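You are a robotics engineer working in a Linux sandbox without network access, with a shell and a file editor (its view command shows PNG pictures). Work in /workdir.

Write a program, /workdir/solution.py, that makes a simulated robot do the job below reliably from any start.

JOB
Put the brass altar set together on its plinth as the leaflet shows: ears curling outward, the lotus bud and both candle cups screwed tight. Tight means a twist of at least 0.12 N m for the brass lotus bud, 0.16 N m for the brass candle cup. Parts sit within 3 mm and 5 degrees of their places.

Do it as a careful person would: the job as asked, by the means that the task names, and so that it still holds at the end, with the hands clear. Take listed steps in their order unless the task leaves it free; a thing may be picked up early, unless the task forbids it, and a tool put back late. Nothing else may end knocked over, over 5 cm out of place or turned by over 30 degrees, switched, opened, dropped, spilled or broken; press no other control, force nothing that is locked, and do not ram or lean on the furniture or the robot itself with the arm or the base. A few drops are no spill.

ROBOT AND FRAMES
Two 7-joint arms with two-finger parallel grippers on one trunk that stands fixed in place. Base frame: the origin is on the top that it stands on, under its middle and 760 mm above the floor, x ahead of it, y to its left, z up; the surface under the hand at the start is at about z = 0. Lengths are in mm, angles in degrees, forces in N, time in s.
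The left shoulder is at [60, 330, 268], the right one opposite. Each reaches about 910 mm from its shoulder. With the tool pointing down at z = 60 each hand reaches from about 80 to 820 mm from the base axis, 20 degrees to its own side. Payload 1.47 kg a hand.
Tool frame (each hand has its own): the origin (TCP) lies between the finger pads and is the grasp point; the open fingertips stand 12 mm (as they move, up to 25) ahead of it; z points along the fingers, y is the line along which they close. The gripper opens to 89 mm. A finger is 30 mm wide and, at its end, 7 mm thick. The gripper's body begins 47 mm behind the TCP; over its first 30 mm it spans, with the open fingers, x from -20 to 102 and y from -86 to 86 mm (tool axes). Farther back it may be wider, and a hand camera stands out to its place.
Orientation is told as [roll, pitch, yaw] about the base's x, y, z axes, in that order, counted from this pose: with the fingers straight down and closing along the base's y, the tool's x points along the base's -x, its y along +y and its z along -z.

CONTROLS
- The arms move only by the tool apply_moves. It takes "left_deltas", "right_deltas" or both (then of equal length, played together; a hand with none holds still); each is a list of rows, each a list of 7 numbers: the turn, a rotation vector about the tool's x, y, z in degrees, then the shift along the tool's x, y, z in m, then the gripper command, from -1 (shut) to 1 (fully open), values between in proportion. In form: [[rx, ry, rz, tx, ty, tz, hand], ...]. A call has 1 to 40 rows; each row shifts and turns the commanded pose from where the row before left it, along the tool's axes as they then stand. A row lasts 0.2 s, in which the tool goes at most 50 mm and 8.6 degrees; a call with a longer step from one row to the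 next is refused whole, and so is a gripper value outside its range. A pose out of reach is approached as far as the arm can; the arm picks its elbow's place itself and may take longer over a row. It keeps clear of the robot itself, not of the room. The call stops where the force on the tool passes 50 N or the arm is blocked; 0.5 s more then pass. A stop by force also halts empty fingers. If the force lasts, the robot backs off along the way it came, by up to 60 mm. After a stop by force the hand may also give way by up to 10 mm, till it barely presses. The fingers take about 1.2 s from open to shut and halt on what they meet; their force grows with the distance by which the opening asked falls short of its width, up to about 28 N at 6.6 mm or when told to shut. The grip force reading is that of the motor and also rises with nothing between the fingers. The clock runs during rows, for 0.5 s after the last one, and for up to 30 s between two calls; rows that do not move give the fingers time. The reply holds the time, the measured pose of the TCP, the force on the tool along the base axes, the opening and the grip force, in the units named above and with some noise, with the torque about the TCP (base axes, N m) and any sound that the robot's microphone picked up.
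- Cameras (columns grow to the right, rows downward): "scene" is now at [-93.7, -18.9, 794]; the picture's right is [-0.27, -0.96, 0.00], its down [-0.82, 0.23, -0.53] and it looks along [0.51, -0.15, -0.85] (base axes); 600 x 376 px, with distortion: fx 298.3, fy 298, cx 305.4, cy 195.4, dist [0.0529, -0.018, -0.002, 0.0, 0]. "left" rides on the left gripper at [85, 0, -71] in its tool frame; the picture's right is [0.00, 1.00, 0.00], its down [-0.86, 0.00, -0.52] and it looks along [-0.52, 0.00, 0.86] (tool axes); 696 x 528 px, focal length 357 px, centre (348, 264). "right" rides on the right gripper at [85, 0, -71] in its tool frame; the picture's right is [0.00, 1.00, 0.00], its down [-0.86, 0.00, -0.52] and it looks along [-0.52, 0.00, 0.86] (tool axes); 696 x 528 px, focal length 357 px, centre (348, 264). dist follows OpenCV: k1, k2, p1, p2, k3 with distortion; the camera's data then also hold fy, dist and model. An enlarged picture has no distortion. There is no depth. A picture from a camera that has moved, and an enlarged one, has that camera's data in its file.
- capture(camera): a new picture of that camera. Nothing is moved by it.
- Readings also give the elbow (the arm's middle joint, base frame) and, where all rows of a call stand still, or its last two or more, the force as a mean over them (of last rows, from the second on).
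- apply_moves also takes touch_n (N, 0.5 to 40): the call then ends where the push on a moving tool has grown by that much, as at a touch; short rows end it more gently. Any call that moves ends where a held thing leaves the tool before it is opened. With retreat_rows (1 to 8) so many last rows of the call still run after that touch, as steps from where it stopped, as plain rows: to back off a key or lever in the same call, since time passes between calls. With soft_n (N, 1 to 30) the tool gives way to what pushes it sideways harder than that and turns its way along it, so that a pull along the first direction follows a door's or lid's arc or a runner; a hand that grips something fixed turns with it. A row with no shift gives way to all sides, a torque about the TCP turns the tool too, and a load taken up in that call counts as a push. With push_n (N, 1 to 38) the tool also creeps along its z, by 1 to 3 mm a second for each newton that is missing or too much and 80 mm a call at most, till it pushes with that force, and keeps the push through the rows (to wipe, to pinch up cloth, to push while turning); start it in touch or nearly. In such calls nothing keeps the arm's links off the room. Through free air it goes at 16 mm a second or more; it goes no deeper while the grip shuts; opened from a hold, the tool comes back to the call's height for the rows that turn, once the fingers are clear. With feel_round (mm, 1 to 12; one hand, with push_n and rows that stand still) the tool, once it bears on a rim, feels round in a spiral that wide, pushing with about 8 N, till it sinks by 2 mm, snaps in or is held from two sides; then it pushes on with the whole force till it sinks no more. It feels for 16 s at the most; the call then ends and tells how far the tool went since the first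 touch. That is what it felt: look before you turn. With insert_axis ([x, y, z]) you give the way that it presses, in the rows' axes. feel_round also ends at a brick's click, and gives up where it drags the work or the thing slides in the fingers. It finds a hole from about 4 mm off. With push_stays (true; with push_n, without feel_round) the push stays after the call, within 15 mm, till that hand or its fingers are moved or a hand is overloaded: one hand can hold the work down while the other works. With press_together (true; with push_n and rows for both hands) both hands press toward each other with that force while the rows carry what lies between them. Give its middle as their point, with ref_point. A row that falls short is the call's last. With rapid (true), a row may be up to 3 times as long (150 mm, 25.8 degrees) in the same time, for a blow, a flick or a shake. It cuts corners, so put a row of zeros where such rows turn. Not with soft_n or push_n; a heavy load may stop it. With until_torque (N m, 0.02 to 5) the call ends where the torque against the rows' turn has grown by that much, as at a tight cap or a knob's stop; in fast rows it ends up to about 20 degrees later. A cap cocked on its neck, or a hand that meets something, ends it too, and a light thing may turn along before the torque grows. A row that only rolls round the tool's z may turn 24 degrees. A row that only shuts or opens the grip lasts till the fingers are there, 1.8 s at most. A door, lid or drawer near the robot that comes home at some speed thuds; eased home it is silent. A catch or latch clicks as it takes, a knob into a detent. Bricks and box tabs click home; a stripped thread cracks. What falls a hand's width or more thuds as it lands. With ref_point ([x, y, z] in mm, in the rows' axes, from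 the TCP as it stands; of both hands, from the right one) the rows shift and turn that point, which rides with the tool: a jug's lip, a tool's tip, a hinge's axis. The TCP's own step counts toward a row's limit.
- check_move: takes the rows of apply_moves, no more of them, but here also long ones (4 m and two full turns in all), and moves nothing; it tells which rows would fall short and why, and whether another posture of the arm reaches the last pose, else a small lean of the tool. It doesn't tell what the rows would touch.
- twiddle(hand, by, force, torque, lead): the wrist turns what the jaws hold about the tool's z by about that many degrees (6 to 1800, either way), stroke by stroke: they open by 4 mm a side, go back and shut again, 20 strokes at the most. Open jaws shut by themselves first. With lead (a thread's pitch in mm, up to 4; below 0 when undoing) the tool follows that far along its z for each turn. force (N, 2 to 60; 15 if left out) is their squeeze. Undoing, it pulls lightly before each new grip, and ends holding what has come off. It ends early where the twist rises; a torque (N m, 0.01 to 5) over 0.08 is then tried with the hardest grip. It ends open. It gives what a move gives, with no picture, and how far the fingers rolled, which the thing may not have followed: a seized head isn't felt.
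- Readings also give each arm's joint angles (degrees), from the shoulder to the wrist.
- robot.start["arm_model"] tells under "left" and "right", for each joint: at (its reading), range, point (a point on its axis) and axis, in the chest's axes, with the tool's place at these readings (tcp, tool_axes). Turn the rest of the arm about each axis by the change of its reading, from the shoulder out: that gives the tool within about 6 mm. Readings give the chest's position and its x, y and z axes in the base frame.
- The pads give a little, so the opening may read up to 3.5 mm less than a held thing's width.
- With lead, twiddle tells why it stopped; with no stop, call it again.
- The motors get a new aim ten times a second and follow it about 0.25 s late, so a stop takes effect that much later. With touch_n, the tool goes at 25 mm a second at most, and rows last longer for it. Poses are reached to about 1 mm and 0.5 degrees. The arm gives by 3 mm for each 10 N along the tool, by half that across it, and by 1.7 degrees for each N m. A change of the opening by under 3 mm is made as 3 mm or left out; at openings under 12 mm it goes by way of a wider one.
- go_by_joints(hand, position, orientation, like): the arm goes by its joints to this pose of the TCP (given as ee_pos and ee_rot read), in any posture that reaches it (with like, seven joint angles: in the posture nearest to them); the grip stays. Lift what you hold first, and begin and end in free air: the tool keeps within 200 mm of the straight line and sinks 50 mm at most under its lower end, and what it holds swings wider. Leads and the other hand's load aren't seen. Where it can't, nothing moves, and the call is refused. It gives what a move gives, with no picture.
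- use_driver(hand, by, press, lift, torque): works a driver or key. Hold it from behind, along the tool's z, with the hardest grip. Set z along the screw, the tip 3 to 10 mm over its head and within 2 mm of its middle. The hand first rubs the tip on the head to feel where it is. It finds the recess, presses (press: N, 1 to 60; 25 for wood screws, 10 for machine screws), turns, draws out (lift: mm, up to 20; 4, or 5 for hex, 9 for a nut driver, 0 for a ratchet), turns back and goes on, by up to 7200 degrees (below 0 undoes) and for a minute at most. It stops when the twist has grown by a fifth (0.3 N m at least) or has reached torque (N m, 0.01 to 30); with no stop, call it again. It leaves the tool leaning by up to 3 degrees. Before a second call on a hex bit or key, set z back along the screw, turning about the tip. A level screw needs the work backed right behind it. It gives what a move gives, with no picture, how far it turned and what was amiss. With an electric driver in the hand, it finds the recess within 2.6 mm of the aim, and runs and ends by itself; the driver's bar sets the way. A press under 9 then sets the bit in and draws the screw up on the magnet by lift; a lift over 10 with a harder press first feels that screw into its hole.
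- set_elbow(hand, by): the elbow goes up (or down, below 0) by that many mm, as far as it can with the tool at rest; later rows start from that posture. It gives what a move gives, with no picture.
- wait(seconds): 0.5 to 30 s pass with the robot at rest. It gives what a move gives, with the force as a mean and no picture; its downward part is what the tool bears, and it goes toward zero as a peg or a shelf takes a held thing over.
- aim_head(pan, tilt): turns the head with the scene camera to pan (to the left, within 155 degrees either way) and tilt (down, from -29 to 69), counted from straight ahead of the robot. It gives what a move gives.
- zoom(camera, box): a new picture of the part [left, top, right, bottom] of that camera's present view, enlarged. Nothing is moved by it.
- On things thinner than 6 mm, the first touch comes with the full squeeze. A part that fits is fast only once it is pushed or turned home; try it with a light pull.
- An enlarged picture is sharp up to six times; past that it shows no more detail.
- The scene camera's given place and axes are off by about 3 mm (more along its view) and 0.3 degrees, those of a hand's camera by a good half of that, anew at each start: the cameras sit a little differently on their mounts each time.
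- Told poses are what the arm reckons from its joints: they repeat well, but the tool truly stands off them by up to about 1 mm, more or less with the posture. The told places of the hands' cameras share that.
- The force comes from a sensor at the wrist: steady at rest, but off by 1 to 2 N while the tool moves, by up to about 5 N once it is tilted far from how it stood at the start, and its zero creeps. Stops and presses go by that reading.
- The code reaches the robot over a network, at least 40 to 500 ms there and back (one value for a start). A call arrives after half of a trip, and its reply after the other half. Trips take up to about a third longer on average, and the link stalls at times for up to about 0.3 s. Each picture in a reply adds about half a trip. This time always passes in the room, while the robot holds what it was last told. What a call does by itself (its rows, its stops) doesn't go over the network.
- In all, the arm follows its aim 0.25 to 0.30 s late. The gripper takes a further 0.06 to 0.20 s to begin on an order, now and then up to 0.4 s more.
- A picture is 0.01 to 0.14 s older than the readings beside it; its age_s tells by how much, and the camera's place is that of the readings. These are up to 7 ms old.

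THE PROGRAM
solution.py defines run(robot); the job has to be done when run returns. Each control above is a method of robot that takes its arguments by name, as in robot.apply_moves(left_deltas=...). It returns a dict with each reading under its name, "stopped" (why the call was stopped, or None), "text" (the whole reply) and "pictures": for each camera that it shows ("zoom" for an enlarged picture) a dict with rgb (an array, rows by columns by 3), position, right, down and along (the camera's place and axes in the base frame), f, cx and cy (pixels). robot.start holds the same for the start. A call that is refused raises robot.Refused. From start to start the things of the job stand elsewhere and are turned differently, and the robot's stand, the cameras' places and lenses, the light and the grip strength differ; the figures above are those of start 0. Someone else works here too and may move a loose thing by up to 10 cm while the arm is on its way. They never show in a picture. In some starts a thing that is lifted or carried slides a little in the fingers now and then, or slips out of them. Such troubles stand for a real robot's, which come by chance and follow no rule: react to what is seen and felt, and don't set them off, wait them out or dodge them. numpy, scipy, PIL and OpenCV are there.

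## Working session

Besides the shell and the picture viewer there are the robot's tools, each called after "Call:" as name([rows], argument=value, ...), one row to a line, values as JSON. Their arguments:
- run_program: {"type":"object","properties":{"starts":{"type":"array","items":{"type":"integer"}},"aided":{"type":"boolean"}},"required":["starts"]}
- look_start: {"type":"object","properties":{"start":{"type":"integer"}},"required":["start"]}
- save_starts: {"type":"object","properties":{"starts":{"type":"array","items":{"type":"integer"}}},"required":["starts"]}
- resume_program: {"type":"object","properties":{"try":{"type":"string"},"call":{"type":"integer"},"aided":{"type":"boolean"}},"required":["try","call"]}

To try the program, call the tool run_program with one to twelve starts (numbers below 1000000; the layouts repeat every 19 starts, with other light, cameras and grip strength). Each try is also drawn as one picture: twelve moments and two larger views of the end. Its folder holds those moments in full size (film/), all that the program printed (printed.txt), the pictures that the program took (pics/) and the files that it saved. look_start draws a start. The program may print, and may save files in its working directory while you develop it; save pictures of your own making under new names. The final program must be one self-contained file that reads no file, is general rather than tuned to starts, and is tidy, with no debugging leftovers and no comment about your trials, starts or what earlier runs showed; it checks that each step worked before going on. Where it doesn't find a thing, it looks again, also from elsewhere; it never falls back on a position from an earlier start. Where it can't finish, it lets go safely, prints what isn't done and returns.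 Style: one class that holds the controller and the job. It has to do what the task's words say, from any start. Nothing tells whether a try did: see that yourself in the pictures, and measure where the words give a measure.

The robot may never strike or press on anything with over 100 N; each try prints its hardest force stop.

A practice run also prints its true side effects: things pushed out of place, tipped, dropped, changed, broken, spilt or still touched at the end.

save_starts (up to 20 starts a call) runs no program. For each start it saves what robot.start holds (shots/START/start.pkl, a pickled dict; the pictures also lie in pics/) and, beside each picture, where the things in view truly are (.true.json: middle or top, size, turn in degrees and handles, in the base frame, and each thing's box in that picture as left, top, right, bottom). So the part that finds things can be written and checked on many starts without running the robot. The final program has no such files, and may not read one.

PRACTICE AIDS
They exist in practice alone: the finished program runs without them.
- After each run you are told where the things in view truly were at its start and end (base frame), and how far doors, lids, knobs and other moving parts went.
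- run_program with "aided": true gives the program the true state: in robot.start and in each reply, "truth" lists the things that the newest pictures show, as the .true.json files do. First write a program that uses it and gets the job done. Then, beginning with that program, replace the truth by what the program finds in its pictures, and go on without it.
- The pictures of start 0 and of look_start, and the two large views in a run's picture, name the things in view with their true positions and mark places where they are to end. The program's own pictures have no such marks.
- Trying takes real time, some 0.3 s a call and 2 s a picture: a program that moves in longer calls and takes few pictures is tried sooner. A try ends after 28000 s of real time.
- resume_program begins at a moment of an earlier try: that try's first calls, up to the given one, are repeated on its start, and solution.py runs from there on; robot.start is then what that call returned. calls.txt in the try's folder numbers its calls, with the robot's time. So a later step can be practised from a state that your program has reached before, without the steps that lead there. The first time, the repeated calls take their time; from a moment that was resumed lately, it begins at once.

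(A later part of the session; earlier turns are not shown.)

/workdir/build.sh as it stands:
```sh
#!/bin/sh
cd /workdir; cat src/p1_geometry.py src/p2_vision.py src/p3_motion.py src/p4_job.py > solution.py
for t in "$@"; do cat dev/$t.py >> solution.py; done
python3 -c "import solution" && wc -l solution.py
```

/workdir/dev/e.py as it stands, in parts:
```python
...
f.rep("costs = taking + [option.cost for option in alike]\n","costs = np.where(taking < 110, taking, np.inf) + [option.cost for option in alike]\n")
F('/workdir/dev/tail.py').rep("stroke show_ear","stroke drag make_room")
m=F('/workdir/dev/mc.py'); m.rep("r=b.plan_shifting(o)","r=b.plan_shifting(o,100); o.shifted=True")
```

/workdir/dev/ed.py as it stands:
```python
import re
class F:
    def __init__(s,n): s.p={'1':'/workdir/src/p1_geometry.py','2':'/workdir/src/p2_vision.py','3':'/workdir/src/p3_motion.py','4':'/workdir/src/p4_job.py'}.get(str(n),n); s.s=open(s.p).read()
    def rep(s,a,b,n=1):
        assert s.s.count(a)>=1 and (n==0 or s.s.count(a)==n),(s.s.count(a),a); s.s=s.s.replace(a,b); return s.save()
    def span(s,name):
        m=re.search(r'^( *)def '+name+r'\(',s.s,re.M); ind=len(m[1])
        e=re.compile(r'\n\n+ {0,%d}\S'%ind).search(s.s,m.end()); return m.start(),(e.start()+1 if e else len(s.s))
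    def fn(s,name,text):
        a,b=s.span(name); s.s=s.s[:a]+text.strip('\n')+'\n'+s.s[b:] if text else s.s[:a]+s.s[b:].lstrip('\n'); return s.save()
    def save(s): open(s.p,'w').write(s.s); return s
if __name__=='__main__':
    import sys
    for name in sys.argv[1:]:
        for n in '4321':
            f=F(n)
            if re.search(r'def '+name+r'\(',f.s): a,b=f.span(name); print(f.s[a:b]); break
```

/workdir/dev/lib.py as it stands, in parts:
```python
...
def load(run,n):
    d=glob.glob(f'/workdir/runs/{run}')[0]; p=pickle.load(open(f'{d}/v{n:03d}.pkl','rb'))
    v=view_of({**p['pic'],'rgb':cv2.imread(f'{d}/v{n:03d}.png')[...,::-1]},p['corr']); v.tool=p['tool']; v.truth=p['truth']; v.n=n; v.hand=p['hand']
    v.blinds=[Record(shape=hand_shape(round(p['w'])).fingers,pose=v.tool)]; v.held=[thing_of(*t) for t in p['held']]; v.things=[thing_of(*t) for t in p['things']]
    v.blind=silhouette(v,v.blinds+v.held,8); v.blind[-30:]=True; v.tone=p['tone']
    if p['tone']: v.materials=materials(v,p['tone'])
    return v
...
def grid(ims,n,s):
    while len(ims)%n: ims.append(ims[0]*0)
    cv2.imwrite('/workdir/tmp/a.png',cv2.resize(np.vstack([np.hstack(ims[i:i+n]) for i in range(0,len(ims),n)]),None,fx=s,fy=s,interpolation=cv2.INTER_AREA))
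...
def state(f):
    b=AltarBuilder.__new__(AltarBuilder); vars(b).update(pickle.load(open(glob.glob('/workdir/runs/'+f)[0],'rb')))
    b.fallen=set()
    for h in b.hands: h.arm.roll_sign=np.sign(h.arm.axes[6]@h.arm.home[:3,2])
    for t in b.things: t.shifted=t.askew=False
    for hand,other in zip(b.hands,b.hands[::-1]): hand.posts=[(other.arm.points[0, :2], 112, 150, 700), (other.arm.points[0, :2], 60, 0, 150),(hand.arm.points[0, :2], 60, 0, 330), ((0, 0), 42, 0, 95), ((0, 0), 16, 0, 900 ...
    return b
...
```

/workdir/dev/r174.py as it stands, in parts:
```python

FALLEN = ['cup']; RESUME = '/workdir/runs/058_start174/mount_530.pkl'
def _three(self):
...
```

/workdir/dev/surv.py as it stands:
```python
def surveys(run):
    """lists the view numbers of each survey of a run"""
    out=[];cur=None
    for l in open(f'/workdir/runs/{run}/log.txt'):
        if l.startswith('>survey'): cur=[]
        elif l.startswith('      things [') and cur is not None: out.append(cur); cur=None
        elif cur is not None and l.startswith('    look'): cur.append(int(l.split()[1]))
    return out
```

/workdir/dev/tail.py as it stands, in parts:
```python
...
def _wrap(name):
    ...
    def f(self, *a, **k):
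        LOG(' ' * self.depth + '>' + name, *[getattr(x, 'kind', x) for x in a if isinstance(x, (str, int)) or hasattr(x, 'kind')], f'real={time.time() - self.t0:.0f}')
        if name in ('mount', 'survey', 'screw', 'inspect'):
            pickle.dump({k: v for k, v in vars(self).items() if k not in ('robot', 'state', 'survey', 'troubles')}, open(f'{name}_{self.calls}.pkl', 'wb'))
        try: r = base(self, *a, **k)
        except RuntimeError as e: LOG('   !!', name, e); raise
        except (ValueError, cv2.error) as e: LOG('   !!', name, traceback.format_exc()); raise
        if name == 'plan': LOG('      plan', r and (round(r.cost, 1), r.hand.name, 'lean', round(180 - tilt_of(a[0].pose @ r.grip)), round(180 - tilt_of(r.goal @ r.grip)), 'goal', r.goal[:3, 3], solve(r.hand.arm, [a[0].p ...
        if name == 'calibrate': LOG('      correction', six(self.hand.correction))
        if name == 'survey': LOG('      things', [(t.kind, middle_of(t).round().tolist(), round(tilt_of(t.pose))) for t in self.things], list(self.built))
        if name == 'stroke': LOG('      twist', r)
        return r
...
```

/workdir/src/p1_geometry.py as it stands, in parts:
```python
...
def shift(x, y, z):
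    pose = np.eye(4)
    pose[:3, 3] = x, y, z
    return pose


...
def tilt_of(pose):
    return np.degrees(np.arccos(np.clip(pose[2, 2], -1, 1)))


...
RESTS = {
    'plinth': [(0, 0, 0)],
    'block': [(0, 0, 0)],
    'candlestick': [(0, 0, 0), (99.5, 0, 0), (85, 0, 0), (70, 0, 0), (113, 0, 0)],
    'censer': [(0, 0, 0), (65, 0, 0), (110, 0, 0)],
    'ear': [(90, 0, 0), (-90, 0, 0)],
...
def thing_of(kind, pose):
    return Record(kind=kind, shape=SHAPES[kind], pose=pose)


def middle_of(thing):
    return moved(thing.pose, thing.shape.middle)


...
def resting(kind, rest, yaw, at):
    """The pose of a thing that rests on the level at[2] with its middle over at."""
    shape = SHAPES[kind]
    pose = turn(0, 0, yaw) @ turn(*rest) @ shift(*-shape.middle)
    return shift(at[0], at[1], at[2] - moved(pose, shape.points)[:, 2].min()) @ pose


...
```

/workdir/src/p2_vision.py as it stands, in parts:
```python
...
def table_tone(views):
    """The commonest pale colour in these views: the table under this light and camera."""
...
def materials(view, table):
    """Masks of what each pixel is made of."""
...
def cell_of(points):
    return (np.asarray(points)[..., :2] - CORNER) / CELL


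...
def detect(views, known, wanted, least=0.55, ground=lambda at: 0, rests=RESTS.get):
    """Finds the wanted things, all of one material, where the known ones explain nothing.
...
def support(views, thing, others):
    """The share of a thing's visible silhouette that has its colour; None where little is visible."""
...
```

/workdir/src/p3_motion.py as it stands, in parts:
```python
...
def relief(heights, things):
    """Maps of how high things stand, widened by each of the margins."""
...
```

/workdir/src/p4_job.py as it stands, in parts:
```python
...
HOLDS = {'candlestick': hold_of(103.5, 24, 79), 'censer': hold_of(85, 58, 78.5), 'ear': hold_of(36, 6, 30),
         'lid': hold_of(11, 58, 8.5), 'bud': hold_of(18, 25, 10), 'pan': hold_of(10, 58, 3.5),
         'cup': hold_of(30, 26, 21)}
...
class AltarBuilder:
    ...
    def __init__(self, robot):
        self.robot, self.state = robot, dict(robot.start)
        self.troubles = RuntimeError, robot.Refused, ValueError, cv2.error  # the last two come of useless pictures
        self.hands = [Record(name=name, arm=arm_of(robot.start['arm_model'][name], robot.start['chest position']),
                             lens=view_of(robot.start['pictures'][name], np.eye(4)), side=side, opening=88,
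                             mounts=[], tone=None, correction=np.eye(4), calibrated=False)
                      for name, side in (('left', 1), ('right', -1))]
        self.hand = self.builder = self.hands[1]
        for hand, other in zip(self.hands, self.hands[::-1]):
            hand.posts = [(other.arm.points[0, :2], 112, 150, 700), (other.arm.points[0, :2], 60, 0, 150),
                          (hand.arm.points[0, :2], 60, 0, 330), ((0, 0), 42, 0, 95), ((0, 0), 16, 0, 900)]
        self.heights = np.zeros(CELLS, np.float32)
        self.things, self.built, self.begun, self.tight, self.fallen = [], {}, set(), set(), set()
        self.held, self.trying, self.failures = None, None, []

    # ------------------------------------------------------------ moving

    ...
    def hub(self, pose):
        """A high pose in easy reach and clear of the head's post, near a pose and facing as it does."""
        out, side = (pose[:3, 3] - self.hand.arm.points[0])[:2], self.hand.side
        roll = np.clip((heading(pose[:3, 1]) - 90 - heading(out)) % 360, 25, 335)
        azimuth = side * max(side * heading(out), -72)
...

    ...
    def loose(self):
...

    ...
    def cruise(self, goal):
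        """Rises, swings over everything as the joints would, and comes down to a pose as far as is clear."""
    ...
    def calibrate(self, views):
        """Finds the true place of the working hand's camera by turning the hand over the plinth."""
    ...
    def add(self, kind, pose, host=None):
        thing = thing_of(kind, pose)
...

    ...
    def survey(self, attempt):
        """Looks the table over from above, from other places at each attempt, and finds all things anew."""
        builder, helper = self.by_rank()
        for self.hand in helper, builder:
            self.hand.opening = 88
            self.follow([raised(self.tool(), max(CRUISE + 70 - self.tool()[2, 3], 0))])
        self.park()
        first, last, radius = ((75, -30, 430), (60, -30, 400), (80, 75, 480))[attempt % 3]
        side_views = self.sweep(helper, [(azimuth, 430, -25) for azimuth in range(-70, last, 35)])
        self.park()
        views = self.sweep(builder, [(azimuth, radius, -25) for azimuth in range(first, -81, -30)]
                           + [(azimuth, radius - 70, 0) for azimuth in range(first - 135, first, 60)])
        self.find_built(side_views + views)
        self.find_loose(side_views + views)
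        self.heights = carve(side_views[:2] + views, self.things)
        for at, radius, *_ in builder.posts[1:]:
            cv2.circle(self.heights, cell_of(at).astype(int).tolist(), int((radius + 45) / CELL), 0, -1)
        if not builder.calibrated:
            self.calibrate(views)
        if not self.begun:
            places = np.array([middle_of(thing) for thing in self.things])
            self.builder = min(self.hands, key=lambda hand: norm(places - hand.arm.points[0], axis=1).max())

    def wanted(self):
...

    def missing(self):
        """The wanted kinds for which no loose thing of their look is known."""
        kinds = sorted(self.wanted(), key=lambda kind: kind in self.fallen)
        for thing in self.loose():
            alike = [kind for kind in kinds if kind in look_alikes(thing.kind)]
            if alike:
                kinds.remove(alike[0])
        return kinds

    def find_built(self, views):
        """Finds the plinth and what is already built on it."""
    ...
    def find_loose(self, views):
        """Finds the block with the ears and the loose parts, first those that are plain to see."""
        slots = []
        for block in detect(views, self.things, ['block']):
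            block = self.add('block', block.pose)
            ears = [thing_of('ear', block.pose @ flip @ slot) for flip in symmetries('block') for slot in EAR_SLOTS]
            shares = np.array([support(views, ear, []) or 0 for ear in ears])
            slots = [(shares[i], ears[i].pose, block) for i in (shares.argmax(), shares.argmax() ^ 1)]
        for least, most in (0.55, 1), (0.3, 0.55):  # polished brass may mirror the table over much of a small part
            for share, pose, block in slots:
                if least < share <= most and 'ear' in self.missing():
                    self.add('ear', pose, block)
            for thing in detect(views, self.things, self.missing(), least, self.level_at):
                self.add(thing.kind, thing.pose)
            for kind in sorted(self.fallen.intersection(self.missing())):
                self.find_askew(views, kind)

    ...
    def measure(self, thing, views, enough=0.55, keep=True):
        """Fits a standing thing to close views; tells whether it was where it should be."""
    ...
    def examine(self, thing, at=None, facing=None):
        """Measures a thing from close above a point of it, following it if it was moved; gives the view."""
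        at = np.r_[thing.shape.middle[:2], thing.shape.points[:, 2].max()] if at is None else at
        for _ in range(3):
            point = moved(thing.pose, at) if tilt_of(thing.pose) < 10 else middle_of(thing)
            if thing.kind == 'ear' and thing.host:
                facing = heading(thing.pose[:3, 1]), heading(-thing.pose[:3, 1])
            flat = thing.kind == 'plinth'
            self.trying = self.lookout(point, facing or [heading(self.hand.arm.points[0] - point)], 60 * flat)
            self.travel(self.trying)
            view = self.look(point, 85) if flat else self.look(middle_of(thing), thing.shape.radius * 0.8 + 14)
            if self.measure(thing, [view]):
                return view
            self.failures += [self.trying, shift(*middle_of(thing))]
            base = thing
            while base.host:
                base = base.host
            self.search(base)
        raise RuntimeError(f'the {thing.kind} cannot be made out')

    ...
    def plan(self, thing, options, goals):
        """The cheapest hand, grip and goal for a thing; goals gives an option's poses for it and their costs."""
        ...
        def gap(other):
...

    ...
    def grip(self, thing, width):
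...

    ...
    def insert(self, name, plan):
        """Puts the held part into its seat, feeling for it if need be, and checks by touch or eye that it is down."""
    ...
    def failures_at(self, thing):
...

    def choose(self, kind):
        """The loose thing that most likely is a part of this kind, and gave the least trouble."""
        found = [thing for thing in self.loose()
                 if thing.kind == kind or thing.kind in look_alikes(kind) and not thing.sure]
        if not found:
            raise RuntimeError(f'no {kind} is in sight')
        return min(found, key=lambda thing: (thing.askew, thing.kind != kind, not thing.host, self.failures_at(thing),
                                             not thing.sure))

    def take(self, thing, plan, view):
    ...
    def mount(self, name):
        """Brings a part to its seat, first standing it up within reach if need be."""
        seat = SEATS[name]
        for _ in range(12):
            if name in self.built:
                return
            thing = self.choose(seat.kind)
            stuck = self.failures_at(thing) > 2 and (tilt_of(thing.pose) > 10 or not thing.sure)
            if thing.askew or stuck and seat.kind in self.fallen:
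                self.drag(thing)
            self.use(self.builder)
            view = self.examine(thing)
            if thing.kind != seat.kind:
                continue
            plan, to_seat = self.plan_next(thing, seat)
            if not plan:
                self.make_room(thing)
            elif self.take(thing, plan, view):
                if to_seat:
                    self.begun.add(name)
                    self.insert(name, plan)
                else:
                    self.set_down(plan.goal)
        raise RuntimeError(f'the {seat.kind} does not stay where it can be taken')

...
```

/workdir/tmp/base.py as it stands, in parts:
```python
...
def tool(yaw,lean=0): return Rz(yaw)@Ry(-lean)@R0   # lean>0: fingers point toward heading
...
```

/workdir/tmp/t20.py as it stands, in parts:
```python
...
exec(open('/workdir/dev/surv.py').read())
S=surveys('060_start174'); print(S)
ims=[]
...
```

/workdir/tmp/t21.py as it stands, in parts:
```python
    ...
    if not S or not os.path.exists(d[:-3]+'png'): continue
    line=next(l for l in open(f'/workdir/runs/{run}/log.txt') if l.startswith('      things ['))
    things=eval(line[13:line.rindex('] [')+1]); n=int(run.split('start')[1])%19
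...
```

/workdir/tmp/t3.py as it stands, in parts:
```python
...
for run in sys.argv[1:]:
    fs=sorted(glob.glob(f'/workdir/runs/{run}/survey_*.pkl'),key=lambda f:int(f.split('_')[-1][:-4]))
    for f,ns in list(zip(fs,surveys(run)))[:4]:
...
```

```bash
cd /workdir && grep -n -A6 "^RESTS" src/*.py | cut -c1-170; python3 - <<'EOF'
import sys; sys.path.insert(0,'dev')
from ed import F
f=F(4)
f.rep("""        self.held, self.trying, self.failures = None, None, []
""","""        self.held, self.trying, self.failures = None, None, []
        self.first_views, self.taken, self.blanks = [], [], []
""")
f.rep("""        if not builder.calibrated:
            self.calibrate(views)
""","""        if not builder.calibrated:
            self.calibrate(views)
        if not self.taken:
            self.first_views = side_views + views
""")
f.rep('''    def missing(self):
        """The wanted kinds for which no loose thing of their look is known."""
''','''    def doubts(self, thing):
        """How often a close look has shown no part at a thing's place."""
        return sum(norm((at - middle_of(thing))[:2]) < 25 for at in self.blanks)

    def has_fallen(self, thing):
        """Whether a thing lies where nothing of its colour was seen at first, but for parts that were taken since."""
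        seen, foreign = (support(self.first_views, thing, known) for known in ([], self.taken))
        return seen is not None and (foreign or 0) < 0.4

    def missing(self):
        """The wanted kinds for which no loose thing of their look is known beyond doubt."""
''')
f.rep("""            if alike:
                kinds.remove(alike[0])
""","""            if alike and not self.doubts(thing):
                kinds.remove(alike[0])
""")
f.rep("""        slots = []
        for block in""","""        slots, rests = [], {kind: RESTS[kind] if kind in self.wanted() else [] for kind in RESTS}
        for block in""")
f.rep("""            for thing in detect(views, self.things, self.missing(), least, self.level_at):
                self.add(thing.kind, thing.pose)
""","""            while found := detect(views, self.things, self.missing(), least, self.level_at, rests.get):
                for thing in found:
                    self.add(thing.kind, thing.pose)
""")
f.rep("""            if self.measure(thing, [view]):
                return view
            self.failures += [self.trying, shift(*middle_of(thing))]
""","""            if self.measure(thing, [view]):
                self.blanks = [spot for spot in self.blanks if norm((spot - middle_of(thing))[:2]) > 25]
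                return view
            self.blanks.append(middle_of(thing))
            self.failures += [self.trying, shift(*middle_of(thing))]
""")
f.rep("""        return min(found, key=lambda thing: (thing.askew, thing.kind != kind, not thing.host, self.failures_at(thing),
                                             not thing.sure))
""","""        return min(found, key=lambda thing: (self.doubts(thing), thing.askew, thing.kind != kind, not thing.host,
                                             self.failures_at(thing), not thing.sure))
""")
f.rep("""            if thing.askew or stuck and seat.kind in self.fallen:
""","""            if (thing.askew or stuck and seat.kind in self.fallen) and self.has_fallen(thing):
""")
t=F('dev/tail.py')
t.rep("('robot', 'state', 'survey', 'troubles')","('robot', 'state', 'survey', 'troubles', 'first_views')")
EOF
python3 dev/ed.py blockers; python3 dev/ed.py carve; sed -n '/def calibrate/,/def level_at/p' src/p4_job.py; awk 'length>120' src/*.py; grep -l ">drag" runs/*/log.txt
```

```text
src/p1_geometry.py:125:RESTS = {
src/p1_geometry.py-126-    'plinth': [(0, 0, 0)],
src/p1_geometry.py-127-    'block': [(0, 0, 0)],
src/p1_geometry.py-128-    'candlestick': [(0, 0, 0), (99.5, 0, 0), (85, 0, 0), (70, 0, 0), (113, 0, 0)],
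src/p1_geometry.py-129-    'censer': [(0, 0, 0), (65, 0, 0), (110, 0, 0)],
src/p1_geometry.py-130-    'ear': [(90, 0, 0), (-90, 0, 0)],
src/p1_geometry.py-131-    'lid': [(0, 0, 0), (137, 0, 0)],
    def blockers(self, thing):
        """The loose parts round a thing that can be moved away, nearest first."""
        def gap(other):
            return norm(middle_of(other) - middle_of(thing)) - other.shape.radius - thing.shape.radius

        parts = [other for other in self.beside(thing) if other.kind in HOLDS and not (other.host or other.shifted)]
        return sorted((other for other in parts if gap(other) < 50), key=gap)

def carve(views, things):
    """A map of how high unknown things may stand: a ray is free down to the bare table or to a known thing."""
    pieces = sorted(pieces_of(things), key=lambda piece: piece[:, 2].min())
    marks = []
    for view in views:
        free, ends = view.materials['table'] | silhouette(view, things, 9), np.zeros(view.blind.shape, np.float32)
        free |= ndimage.binary_closing(free, np.ones((5, 5)))
        for piece in pieces:
            fill(ends, project(view, piece), piece[:, 2].min())
        marks.append(np.dstack([np.select([view.blind, free], [0, -9], 1), ndimage.maximum_filter(ends, 21)]))
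    heights = unknown = 0
    for z in range(0, 300, 10):
        seen = np.array([sample(mark, level_pixels(view, z, 4)) for view, mark in zip(views, marks)])
        votes = seen[..., 0] * (seen[..., 1] < z + 30)
        solid_here = votes.min(0) > -4
        if z == 0:
            unknown = solid_here & (votes.max(0) > 0.5)
        heights = np.where(unknown & solid_here & ((heights == z) | ((votes > 0.5).sum(0) > 2)), z + 10, heights)
    return np.roll(np.kron(heights, np.ones((4, 4))), (-2, -2), (0, 1)).astype(np.float32)

    def calibrate(self, views):
        """Finds the true place of the working hand's camera by turning the hand over the plinth."""
        hand, at = self.hand, middle_of(self.built['plinth'])
        views = [view for view in views if view.hand is hand]
        facing = heading(at - hand.arm.points[0]) + 180
        self.jump(self.hub(tool_pose(at, facing)))
        for z, roll in (270, -110), (270, 0), (270, 110), (160, 110), (160, 0), (160, -110):
            self.cruise(tool_pose((*at[:2], z), facing + roll))
            views.append(self.look(at + (0, 0, 16), 75))
        plinth = thing_of('plinth', self.built['plinth'].pose)
        for view in views:
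            view.blinds = view.blinds + [thing for thing in self.things if thing.kind != 'plinth']
        hand.correction, hand.calibrated = fit_camera(views, [plinth]), True
        self.move_thing(self.built['plinth'], plinth.pose)

    def level_at(self, at):
runs/024_start46/log.txt
runs/024_start64/log.txt
runs/027_start38/log.txt
runs/028_start68/log.txt
runs/029_start42/log.txt
runs/030_start42/log.txt
runs/038_start107/log.txt
runs/039_start104/log.txt
runs/039_start105/log.txt
runs/039_start107/log.txt
runs/048_start127/log.txt
runs/049_start127/log.txt
```

```bash
cd /workdir && python3 - <<'EOF'
import sys; sys.path.insert(0,'dev')
from ed import F
f=F(4)
f.rep("""        self.grip(thing, plan.width)
        local = inv(self.tool()) @ thing.pose
""","""        self.grip(thing, plan.width)
        self.taken.append(thing_of(thing.kind, thing.pose))
        local = inv(self.tool()) @ thing.pose
""")
f.rep("""for other in parts if gap(other) < 50), key=gap)""","""for other in parts if gap(other) < 50 and not self.doubts(other)), key=gap)""")
EOF
cat > tmp/t22.py <<'EOF'
exec(open('/workdir/dev/lib.py').read()); exec(open('/workdir/dev/surv.py').read())
def views_of(run,ns):
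    vs=[load(run,j) for j in ns]
    for h in 'left','right':
        own=[v for v in vs if v.hand==h]
        if own:
            tone=own[0].tone or table_tone(own[:6])
            for v in own: v.tone=tone; v.materials=materials(v,tone)
    return vs
if __name__=='__main__':
  ims=[]
  for run in '058_start174','041_start146','056_start139':
    b=state(run+'/inspect_*.pkl'); first=sorted(glob.glob(f'/workdir/runs/{run}/mount_*.pkl'),key=lambda f:int(f.split('_')[-1][:-4]))[0]
    a=state(first[14:]); b.first_views=views_of(run,surveys(run)[0]); b.taken=[t for t in a.things if t.kind in HOLDS]
    for kind,rest in ('cup',RESTS['cup'][0]),('pan',(50,0,0)):
        im=cv2.applyColorMap(np.clip(relief(a.heights,a.things)[0]*1.2,0,255).astype(np.uint8),cv2.COLORMAP_BONE)
        for x in range(60,720,22):
            for y in range(-760,200,22):
                if not b.has_fallen(thing_of(kind,resting(kind,rest,40,(x,y,0)))): cv2.circle(im,cell_of(np.array([x,y])).astype(int).tolist(),3,(0,0,255),-1)
        ims.append(im[150:800,150:650].transpose(1,0,2)[::-1,::-1].copy())
  grid(ims,2,0.7)
EOF
time python3 tmp/t22.py
```

```text
Traceback (most recent call last):
  File "/workdir/tmp/t22.py", line 13, in <module>
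    b=state(run+'/inspect_*.pkl'); first=sorted(glob.glob(f'/workdir/runs/{run}/mount_*.pkl'),key=lambda f:int(f.split('_')[-1][:-4]))[0]
  File "<string>", line 28, in state
IndexError: list index out of range

real	1m30.568s
user	1m29.804s
sys	0m0.268s
```

```bash
cd /workdir && sed -i "s/b=state(run+'\/inspect_\*.pkl'); //; s/a=state(first\[14:\]);/a=b=state(first[14:]);/; s/,22)/,25)/g" tmp/t22.py && time python3 tmp/t22.py
```

```text
real	3m31.128s
user	3m30.069s
sys	0m0.242s
```

View /workdir/tmp/a.png

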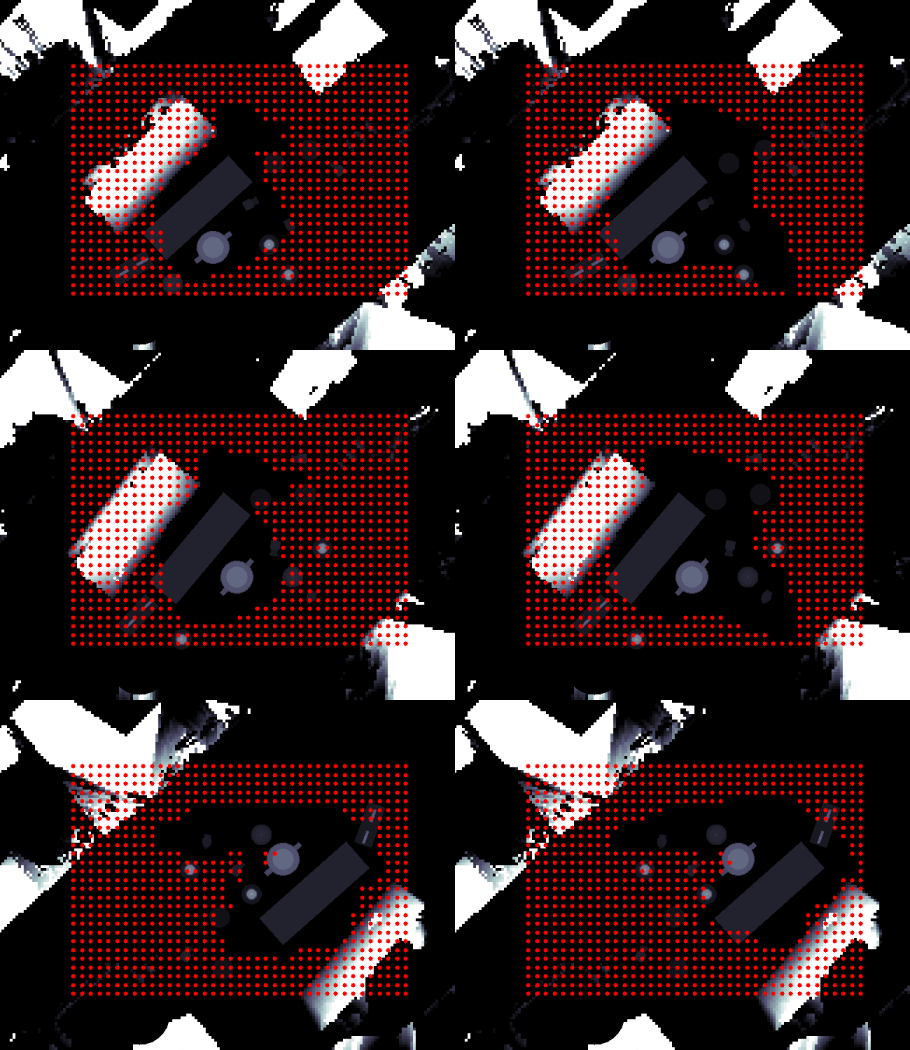

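```bash
cd /workdir && sed -i "s/vs=\[load(run,j) for j in ns\]/vs=[v for v in (load(run,j) for j in ns) if v.f<420]/; s/,25)/,30)/g" tmp/t22.py && time python3 tmp/t22.py
```

```text
real	2m2.741s
user	2m2.264s
sys	0m0.159s
```

View /workdir/tmp/a.png

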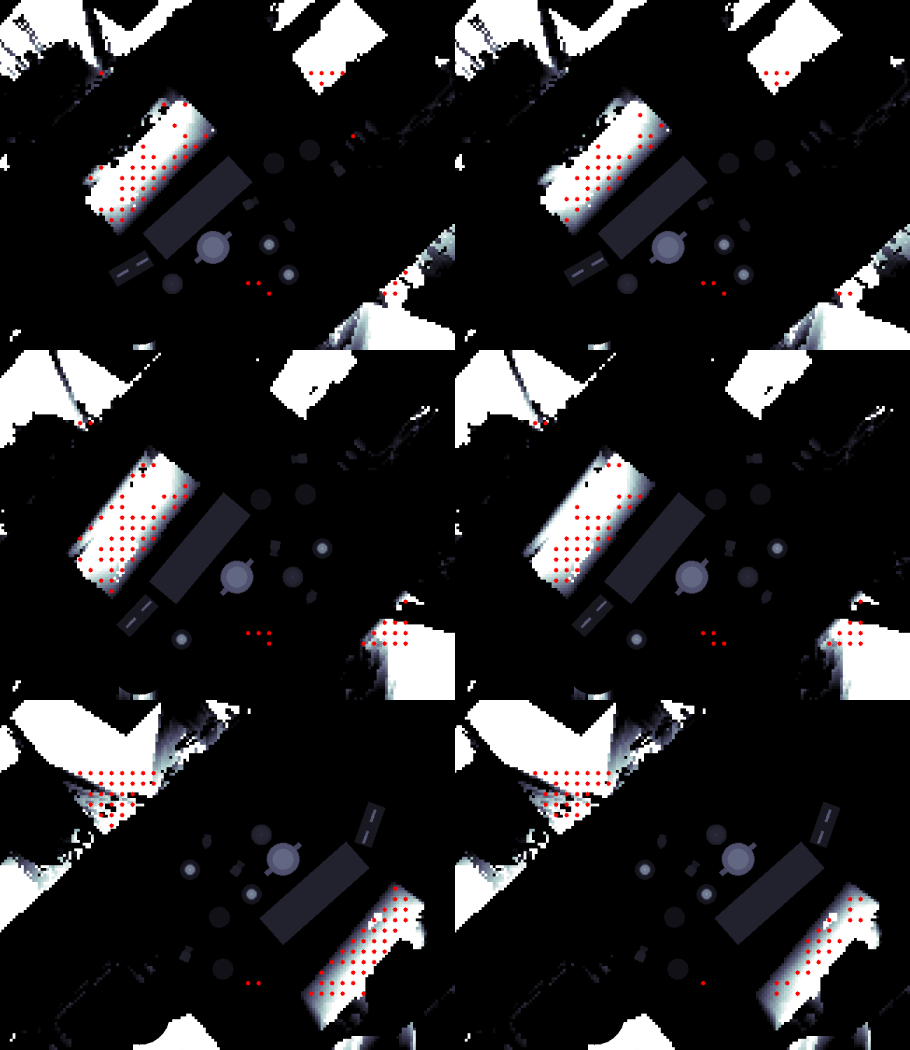

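```bash
cd /workdir && cat > tmp/t23.py <<'EOF'
src=open('/workdir/tmp/t22.py').read(); exec(src[:src.index("if __name__")])
def fresh(f):
    b=state(f); b.blanks=[]; b.taken=[]; b.first_views=[]; return b
def look(b,run,ns):
    vs=views_of(run,ns)
    for v in vs: v.hand=next(h for h in b.hands if h.name==v.hand)
    t=time.time(); b.find_built(vs); b.find_loose(vs); return time.time()-t
show=lambda b:[(t.kind,middle_of(t).round().tolist(),int(b.doubts(t)),t.askew,bool(b.has_fallen(t)),round(support(b.first_views,t,b.taken) or 0,2)) for t in b.loose() if t.kind!='block']
first=views_of('058_start174',surveys('058_start174')[0]); taken=[t for t in fresh('058_start174/mount_41.pkl').things if t.kind in HOLDS]
for ns in surveys('060_start174'):
    b=fresh('058_start174/mount_530.pkl'); b.first_views,b.taken,b.fallen=first,taken,{'cup'}
    print(round(look(b,'060_start174',ns),1),show(b))
    for blanks in [],[np.array([506.,-626,12])]:
        b=fresh('058_start174/mount_530.pkl'); b.first_views,b.taken,b.fallen,b.blanks=first,taken,{'bud'},blanks
        b.wanted=lambda:['bud']
        print('   bud wanted',len(blanks),round(look(b,'060_start174',ns),1),show(b),middle_of(b.choose('bud')).round())
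EOF
python3 tmp/t23.py
cat > tmp/t24.py <<'EOF'
src=open('/workdir/tmp/t23.py').read(); exec(src[:src.index("first=views_of")])
for d in sorted(glob.glob('/workdir/runs/04[01]*/log.txt')+glob.glob('/workdir/runs/050*/log.txt'))[int(sys.argv[1])::2]:
    run=d.split('/')[3]; files=sorted(glob.glob(f'/workdir/runs/{run}/survey_*.pkl'),key=lambda f:int(f.split('_')[-1][:-4]))
    lines=[l for l in open(d) if l.startswith('      things [')]
    for i,(f,ns,line) in enumerate(zip(files,surveys(run),lines)):
        b=fresh(f[14:]); b.fallen=pickle.load(open(f,'rb'))['fallen']; dt=look(b,run,ns)
        old=eval(line[13:line.rindex('] [')+1]); new=[(t.kind,middle_of(t)) for t in b.things]
        lost=[o for o in old if min(norm(o[1]-m) for k,m in new)>9]; extra=[(k,m.round()) for k,m in new if min(norm(o[1]-m) for o in old)>9]
        print(run,i,round(dt),'DIFF' if lost or extra else 'same',*lost,*extra,flush=True)
EOF
(python3 tmp/t24.py 0 > tmp/o0.txt 2>&1 & python3 tmp/t24.py 1 > tmp/o1.txt 2>&1; wait); cat tmp/o0.txt tmp/o1.txt | grep -c same; cat tmp/o0.txt tmp/o1.txt | grep -v same | cut -c1-250
```

```text
4.6 []
   bud wanted 0 4.0 [('bud', [506.0, -626.0, 12.0], 0, False, False, np.float64(0.78))] [ 506. -626.   12.]
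   bud wanted 1 4.9 [('bud', [506.0, -626.0, 12.0], 1, False, False, np.float64(0.78)), ('bud', [348.0, -464.0, 20.0], 0, False, True, 0)] [ 348. -464.   20.]
4.3 []
   bud wanted 0 3.9 [('bud', [506.0, -626.0, 12.0], 0, False, False, np.float64(0.78))] [ 506. -626.   12.]
   bud wanted 1 4.5 [('bud', [506.0, -626.0, 12.0], 1, False, False, np.float64(0.78)), ('bud', [348.0, -464.0, 20.0], 0, False, True, 0)] [ 348. -464.   20.]
4.7 [('cup', [350.0, -466.0, 20.0], 0, False, True, 0)]
   bud wanted 0 4.6 [('bud', [506.0, -628.0, 12.0], 0, False, False, np.float64(0.78))] [ 506. -628.   12.]
   bud wanted 1 5.1 [('bud', [506.0, -628.0, 12.0], 1, False, False, np.float64(0.78)), ('bud', [348.0, -464.0, 20.0], 0, False, True, 0)] [ 348. -464.   20.]
32
050_start155 0 22 DIFF ('candlestick', [114.0, -428.0, 61.0], 0) ('bud', [254.0, -432.0, 12.0], 90) ('cup', array([ 120., -430.,   13.]))
```

```bash
cd /workdir && python3 - <<'EOF'
import sys; sys.path.insert(0,'dev')
from ed import F
f=F(4)
f.rep("""        slots, rests = [], {kind: RESTS[kind] if kind in self.wanted() else [] for kind in RESTS}
""","""        slots = []
""")
f.rep("least, self.level_at, rests.get):","least, self.level_at):")
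EOF
sed "s#glob.glob('/workdir/runs/04\[01\]\*/log.txt')+glob.glob('/workdir/runs/050\*/log.txt')#glob.glob('/workdir/runs/050_start155/log.txt')#" tmp/t24.py > tmp/t25.py; echo new; python3 tmp/t25.py 0
mv src src_new; cp -r tmp/src_057 src; echo old; python3 tmp/t25.py 0; rm -r src; mv src_new src; diff -r src tmp/src_057
cat > dev/r174.py <<'EOF'

FALLEN = ['cup']; RESUME = '/workdir/runs/058_start174/mount_530.pkl'
_go = Dev.run
def _prepared(self):
    self.first_views, self.taken = pickle.load(open('/workdir/tmp/first174.pkl', 'rb')); self.blanks = []
    self.hand = self.builder; self.hand.opening = 38
    self.cruise(self.hub(self.tool()))
    del self.survey
    _go(self)
Dev.run = _prepared
EOF
cat > tmp/t26.py <<'EOF'
src=open('/workdir/tmp/t23.py').read(); exec(src[:src.index("for ns in")])
for v in first: v.rgb=v.rgb.astype(np.uint8)
pickle.dump((first,taken),open('/workdir/tmp/first174.pkl','wb'))
EOF
python3 tmp/t26.py; ./build.sh tail r174
```

```text
new
050_start155 0 21 DIFF ('candlestick', [114.0, -428.0, 61.0], 0) ('bud', [254.0, -432.0, 12.0], 90) ('cup', array([ 120., -430.,   13.]))
old
050_start155 0 20 DIFF ('candlestick', [114.0, -428.0, 61.0], 0) ('bud', [254.0, -432.0, 12.0], 90) ('cup', array([ 120., -430.,   13.]))
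diff -r src/p4_job.py tmp/src_057/p4_job.py
131d130
<         self.first_views, self.taken, self.blanks = [], [], []
413,414d411
<         if not self.taken:
<             self.first_views = side_views + views
422,430d418
<     def doubts(self, thing):
<         """How often a close look has shown no part at a thing's place."""
<         return sum(norm((at - middle_of(thing))[:2]) < 25 for at in self.blanks)
< 
<     def has_fallen(self, thing):
<         """Whether a thing lies where nothing of its colour was seen at first, but for parts that were taken since."""
<         seen, foreign = (support(self.first_views, thing, known) for known in ([], self.taken))
<         return seen is not None and (foreign or 0) < 0.4
< 
432c420
<         """The wanted kinds for which no loose thing of their look is known beyond doubt."""
---
>         """The wanted kinds for which no loose thing of their look is known."""
436c424
<             if alike and not self.doubts(thing):
---
>             if alike:
476,478c464,465
<             while found := detect(views, self.things, self.missing(), least, self.level_at):
<                 for thing in found:
<                     self.add(thing.kind, thing.pose)
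---
>             for thing in detect(views, self.things, self.missing(), least, self.level_at):
>                 self.add(thing.kind, thing.pose)
565d551
<                 self.blanks = [spot for spot in self.blanks if norm((spot - middle_of(thing))[:2]) > 25]
567d552
<             self.blanks.append(middle_of(thing))
681c666
<         return sorted((other for other in parts if gap(other) < 50 and not self.doubts(other)), key=gap)
---
>         return sorted((other for other in parts if gap(other) < 50), key=gap)
711d695
<         self.taken.append(thing_of(thing.kind, thing.pose))
839,840c823,824
<         return min(found, key=lambda thing: (self.doubts(thing), thing.askew, thing.kind != kind, not thing.host,
<                                              self.failures_at(thing), not thing.sure))
---
>         return min(found, key=lambda thing: (thing.askew, thing.kind != kind, not thing.host, self.failures_at(thing),
>                                              not thing.sure))
911c895
<             if (thing.askew or stuck and seat.kind in self.fallen) and self.has_fallen(thing):
---
>             if thing.askew or stuck and seat.kind in self.fallen:
1953 solution.py
```

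Call:
resume_program(try="057_start174", call=680)

```text
start 174: the program ran to its end; ended at 1752 s after 152 calls; force stops 0; side effects: none; picture: runs/061_start174/film.png
truly, at the start (base frame, mm): rosewood plinth middle [305.0, -165.0, 16.0], turned -48.0 degrees; brass censer middle [193.0, -211.0, 47.0], turned -50.0 degrees; brass ear middle [117.0, 48.0, 44.0], turned -61.0 degrees; brass ear middle [149.0, -9.0, 44.0], turned -61.0 degrees; censer lid middle [88.0, -95.0, 23.0], turned 115.0 degrees; brass candlestick middle [200.0, -371.0, 62.0], turned 158.0 degrees; brass drip pan middle [430.0, -385.0, 8.0], turned -53.0 degrees; brass drip pan middle [469.0, -486.0, 8.0], turned 31.0 degrees; brass lotus bud middle [253.0, -431.0, 13.0], turned 36.0 degrees; brass candle cup middle [317.0, -318.0, 13.0], turned -154.0 degrees; brass candle cup middle [417.0, -566.0, 13.0], turned -55.0 degrees; altar set leaflet middle [439.0, -15.0, 133.0], turned -43.0 degrees; blue plug middle [491.0, -589.0, 7.0], turned -48.0 degrees; yellow plug middle [518.0, -618.0, 7.0], turned -48.0 degrees; green plug middle [544.0, -648.0, 7.0], turned -48.0 degrees; slotted block middle [131.0, 23.0, 11.0], turned -61.0 degrees
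truly, at the end (base frame, mm): rosewood plinth middle [306.0, -164.0, 16.0], turned -48.0 degrees; brass censer middle [307.0, -164.0, 72.0], turned -48.0 degrees; brass ear middle [262.0, -114.0, 113.0], turned 133.0 degrees; brass ear middle [352.0, -215.0, 113.0], turned -50.0 degrees; censer lid middle [308.0, -164.0, 134.0], turned 80.0 degrees; brass candlestick middle [386.0, -252.0, 87.0], turned -154.0 degrees; brass drip pan middle [225.0, -74.0, 137.0], turned -167.0 degrees; brass candlestick middle [225.0, -75.0, 87.0], turned -97.0 degrees; brass drip pan middle [386.0, -252.0, 137.0], turned 80.0 degrees; brass lotus bud middle [308.0, -164.0, 165.0], turned 137.0 degrees; brass candle cup middle [386.0, -252.0, 155.0], turned 113.0 degrees; brass candle cup middle [225.0, -75.0, 155.0], turned -53.0 degrees
Trouble: the bud is not where it was.
The altar set is put together.
real 499 sim 1752.1 looks 112
```

```bash
cd /workdir && cp -r src tmp/src_061; grep -c ">drag" runs/061*/log.txt; grep "twist" runs/061*/log.txt | tr -d '\n'; echo; cat > tmp/t27.py <<'EOF'
src=open('/workdir/tmp/t23.py').read(); exec(src[:src.index("first=views_of")])
num=lambda f:int(f.split('_')[-1][:-4])
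whole={int(d.split('/')[3].split('start')[1])%19:d.split('/')[3] for d in sorted(glob.glob('/workdir/runs/0[45]*/survey_0.pkl'))}
for run in '038_start107 039_start104 039_start105 039_start107 048_start127 049_start127 028_start68 027_start38 030_start42'.split():
    ref=whole[int(run.split('start')[1])%19]; a=fresh(sorted(glob.glob(f'/workdir/runs/{ref}/mount_*.pkl'),key=num)[0][14:])
    a.first_views=views_of(ref,surveys(ref)[0]); a.taken=[t for t in a.things if t.kind in HOLDS]
    L=open(f'/workdir/runs/{run}/log.txt').read().split('\n'); out=[]
    for i,l in enumerate(L):
        if l.startswith('>drag'):
            n=next(int(x.split()[0][1:]) for x in L[i:] if x.startswith('   #'))
            fs=[f for f in sorted(glob.glob(f'/workdir/runs/{run}/mount_*.pkl'),key=num) if num(f)<=n]
            if not fs: continue
            b=fresh(fs[-1][14:])
            out+=[(t.kind,middle_of(t).round().tolist()[:2],round(tilt_of(t.pose)),bool(a.has_fallen(thing_of(t.kind,t.pose))),float(round(support(a.first_views,thing_of(t.kind,t.pose),a.taken) or 0,2))) for t in b.loose() if t.kind==l.split()[1] and not t.host]
    print(run,sorted(set(map(str,out))))
EOF
python3 tmp/t27.py
```

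```text
0
      twist 0.019999999999999997      twist 0.03      twist 0.009999999999999998      twist 0.03      twist 0.02      twist 0.11      twist 0.22
038_start107 ["('candlestick', [136.0, -456.0], 100, True, 0.0)"]
039_start104 []
039_start105 []
039_start107 []
048_start127 []
049_start127 []
028_start68 []
027_start38 []
030_start42 []
```

```bash
cd /workdir && python3 - <<'EOF'
s=open('tmp/t27.py').read()
s=s[:s.index("            n=next(")]+'''            line=next((x for x in L[i::-1] if x.startswith('      things [')),None)
            if not line: continue
            for k,m,tilt in eval(line[13:line.rindex('] [')+1]):
                if k==l.split()[1] and m[2]<45:
                    ts=[thing_of(k,resting(k,(tilt,0,0),yaw,(*m[:2],0))) for yaw in range(0,360,60)]
                    out.append((k,m,tilt,sum(bool(a.has_fallen(t)) for t in ts),float(round(max(support(a.first_views,t,a.taken) or 0 for t in ts),2))))
    print(run,sorted(set(map(str,out))))
'''
open('tmp/t27.py','w').write(s)
EOF
python3 tmp/t27.py | cut -c1-400
```

```text
038_start107 ["('candlestick', [136.0, -456.0, 19.0], 100, 6, 0.0)"]
039_start104 ["('bud', [394.0, 48.0, 20.0], 0, 6, 0.0)", "('cup', [530.0, -330.0, 20.0], 0, 6, 0.0)"]
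039_start105 ["('bud', [84.0, -426.0, 12.0], 90, 6, 0.0)", "('bud', [84.0, -428.0, 12.0], 90, 6, 0.0)"]
039_start107 ["('bud', [332.0, 144.0, 12.0], 90, 6, 0.0)", "('bud', [388.0, -32.0, 12.0], 90, 6, 0.0)", "('lid', [208.0, -282.0, 22.0], 0, 6, 0.0)"]
048_start127 ["('lid', [498.0, -148.0, 19.0], 137, 6, 0.38)"]
049_start127 ["('lid', [496.0, -148.0, 19.0], 137, 6, 0.38)"]
028_start68 ["('lid', [72.0, -244.0, 19.0], 137, 6, 0.0)"]
027_start38 ["('ear', [254.0, 14.0, 27.0], 136, 6, 0.0)", "('ear', [268.0, 40.0, 17.0], 113, 6, 0.0)"]
030_start42 ["('lid', [124.0, -248.0, 19.0], 137, 6, 0.0)", "('lid', [126.0, -248.0, 19.0], 137, 6, 0.0)"]
```

```bash
cd /workdir && sed -i 's/(foreign or 0) < 0.4/(foreign or 0) < 0.5/' src/p4_job.py && cat > solution.py <<'EOF'
def run(robot):
    def show(s):
        print(s['right_ee_pos'], s['right_ee_rot'][2], s['right_wrist_force'], s['right_wrist_torque'], s['stopped'] and s['text'].split('\n')[-1][:110])
    def truth():
        r = robot.capture(camera='scene')
        print([(t['name'][-5:], t['centre'], t['yaw'], t['tilt']) for t in r.get('truth', []) if abs(t['centre'][0] - 449) < 15 and abs(t['centre'][1] + 190) < 15])
    show(robot.start); truth()
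    for i in range(6):
        show(robot.apply_moves(right_deltas=[[0, 0, 9.2, 0, 0, 0, -1]] * 4, push_n=7)); truth()
EOF
```

```text
(no output)
```

Call:
resume_program(try="057_start164", call=603, aided=true)

```text
start 164: the program ran to its end; ended at 1261 s after 13 calls; force stops 0; side effects: al cup1 is still touched; picture: runs/062_start164/film.png
truly, at the start (base frame, mm): rosewood plinth middle [360.0, -109.0, 16.0], turned -42.0 degrees; brass censer middle [276.0, -207.0, 47.0], turned -46.0 degrees; brass ear middle [139.0, 58.0, 44.0], turned -27.0 degrees; brass ear middle [197.0, 29.0, 44.0], turned -27.0 degrees; censer lid middle [208.0, -283.0, 23.0], turned -47.0 degrees; brass candlestick middle [357.0, -459.0, 62.0], turned -26.0 degrees; brass drip pan middle [525.0, -297.0, 8.0], turned -34.0 degrees; brass drip pan middle [498.0, -465.0, 8.0], turned 135.0 degrees; brass lotus bud middle [196.0, -103.0, 13.0], turned 166.0 degrees; brass candle cup middle [416.0, -359.0, 13.0], turned -69.0 degrees; brass candle cup middle [566.0, -380.0, 13.0], turned 32.0 degrees; altar set leaflet middle [506.0, 92.0, 133.0], turned -56.0 degrees; blue plug middle [586.0, -513.0, 7.0], turned -42.0 degrees; yellow plug middle [615.0, -540.0, 7.0], turned -42.0 degrees; green plug middle [645.0, -567.0, 7.0], turned -42.0 degrees; slotted block middle [164.0, 46.0, 11.0], turned -27.0 degrees
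truly, at the end (base frame, mm): rosewood plinth middle [361.0, -109.0, 16.0], turned -42.0 degrees; brass censer middle [362.0, -109.0, 72.0], turned -43.0 degrees; brass ear middle [312.0, -63.0, 113.0], turned 138.0 degrees; brass ear middle [411.0, -155.0, 113.0], turned -42.0 degrees; censer lid middle [362.0, -109.0, 134.0], turned -122.0 degrees; brass candlestick middle [272.0, -29.0, 87.0], turned -24.0 degrees; brass drip pan middle [273.0, -28.0, 138.0], turned 28.0 degrees; brass candlestick middle [450.0, -189.0, 87.0], turned -87.0 degrees; brass drip pan middle [450.0, -190.0, 138.0], turned 44.0 degrees; brass lotus bud middle [362.0, -109.0, 165.0], turned -104.0 degrees; brass candle cup middle [416.0, -359.0, 13.0], turned -69.0 degrees; brass candle cup middle [450.0, -190.0, 155.0], turned -93.0 degrees; altar set leaflet middle [506.0, 92.0, 133.0], turned -56.0 degrees; blue plug middle [586.0, -513.0, 7.0], turned -42.0 degrees; slotted block middle [165.0, 46.0, 11.0], turned -27.0 degrees; left party speaker middle [796.0, -410.0, 87.0], turned -42.0 degrees
[450.2, -189.9, 180.6] -27.4 [0.0, -0.7, 1.0] [0.09, 0.01, 0.0] None
[('stick', [450.0, -190.0, 87.0], 55.0, 0), ('p pan', [450.0, -190.0, 138.0], -169.0, 0), ('e cup', [450.0, -190.0, 155.0], 129.0, 0)]
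[450.7, -190.0, 180.6] -64.3 [-2.3, -0.5, 6.5] [0.11, 0.1, 0.03] None
[('stick', [450.0, -190.0, 87.0], 55.0, 0), ('p pan', [451.0, -190.0, 138.0], -169.0, 0), ('e cup', [450.0, -190.0, 155.0], 92.0, 0)]
[450.4, -190.0, 180.4] -101.0 [-1.6, -0.6, 6.0] [0.21, 0.07, 0.06] None
[('stick', [450.0, -190.0, 87.0], 60.0, 0), ('p pan', [451.0, -190.0, 138.0], -170.0, 0), ('e cup', [450.0, -189.0, 155.0], 54.0, 0)]
[450.3, -189.8, 180.3] -137.7 [-2.2, 0.4, 6.7] [0.06, 0.04, 0.1] None
[('stick', [450.0, -189.0, 87.0], 23.0, 0), ('p pan', [451.0, -190.0, 138.0], 154.0, 0), ('e cup', [450.0, -189.0, 155.0], 17.0, 0)]
[450.5, -189.0, 180.6] -174.6 [-2.8, 0.4, 7.0] [0.23, 0.12, 0.08] None
[('stick', [450.0, -189.0, 87.0], -14.0, 0), ('p pan', [450.0, -189.0, 138.0], 117.0, 0), ('e cup', [451.0, -189.0, 155.0], -20.0, 0)]
[450.4, -189.0, 180.5] 148.7 [-1.4, 1.6, 5.0] [0.26, 0.0, 0.1] None
[('stick', [450.0, -189.0, 87.0], -50.0, 0), ('p pan', [450.0, -190.0, 138.0], 80.0, 0), ('e cup', [451.0, -189.0, 155.0], -56.0, 0)]
[450.5, -189.1, 180.5] 111.9 [-0.5, 0.5, 5.4] [0.05, -0.09, 0.08] None
[('stick', [450.0, -189.0, 87.0], -87.0, 0), ('p pan', [450.0, -190.0, 138.0], 44.0, 0), ('e cup', [450.0, -190.0, 155.0], -93.0, 0)]
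```

```bash
cd /workdir && ./build.sh && cp -r src tmp/src_063 && cp solution.py tmp/solution_063.py && grep -nE "imwrite|pickle|truth|LOG\(|development" solution.py; awk 'length>120' solution.py; tail -3 solution.py
```

```text
1835 solution.py

def run(robot):
    AltarBuilder(robot).run()
```

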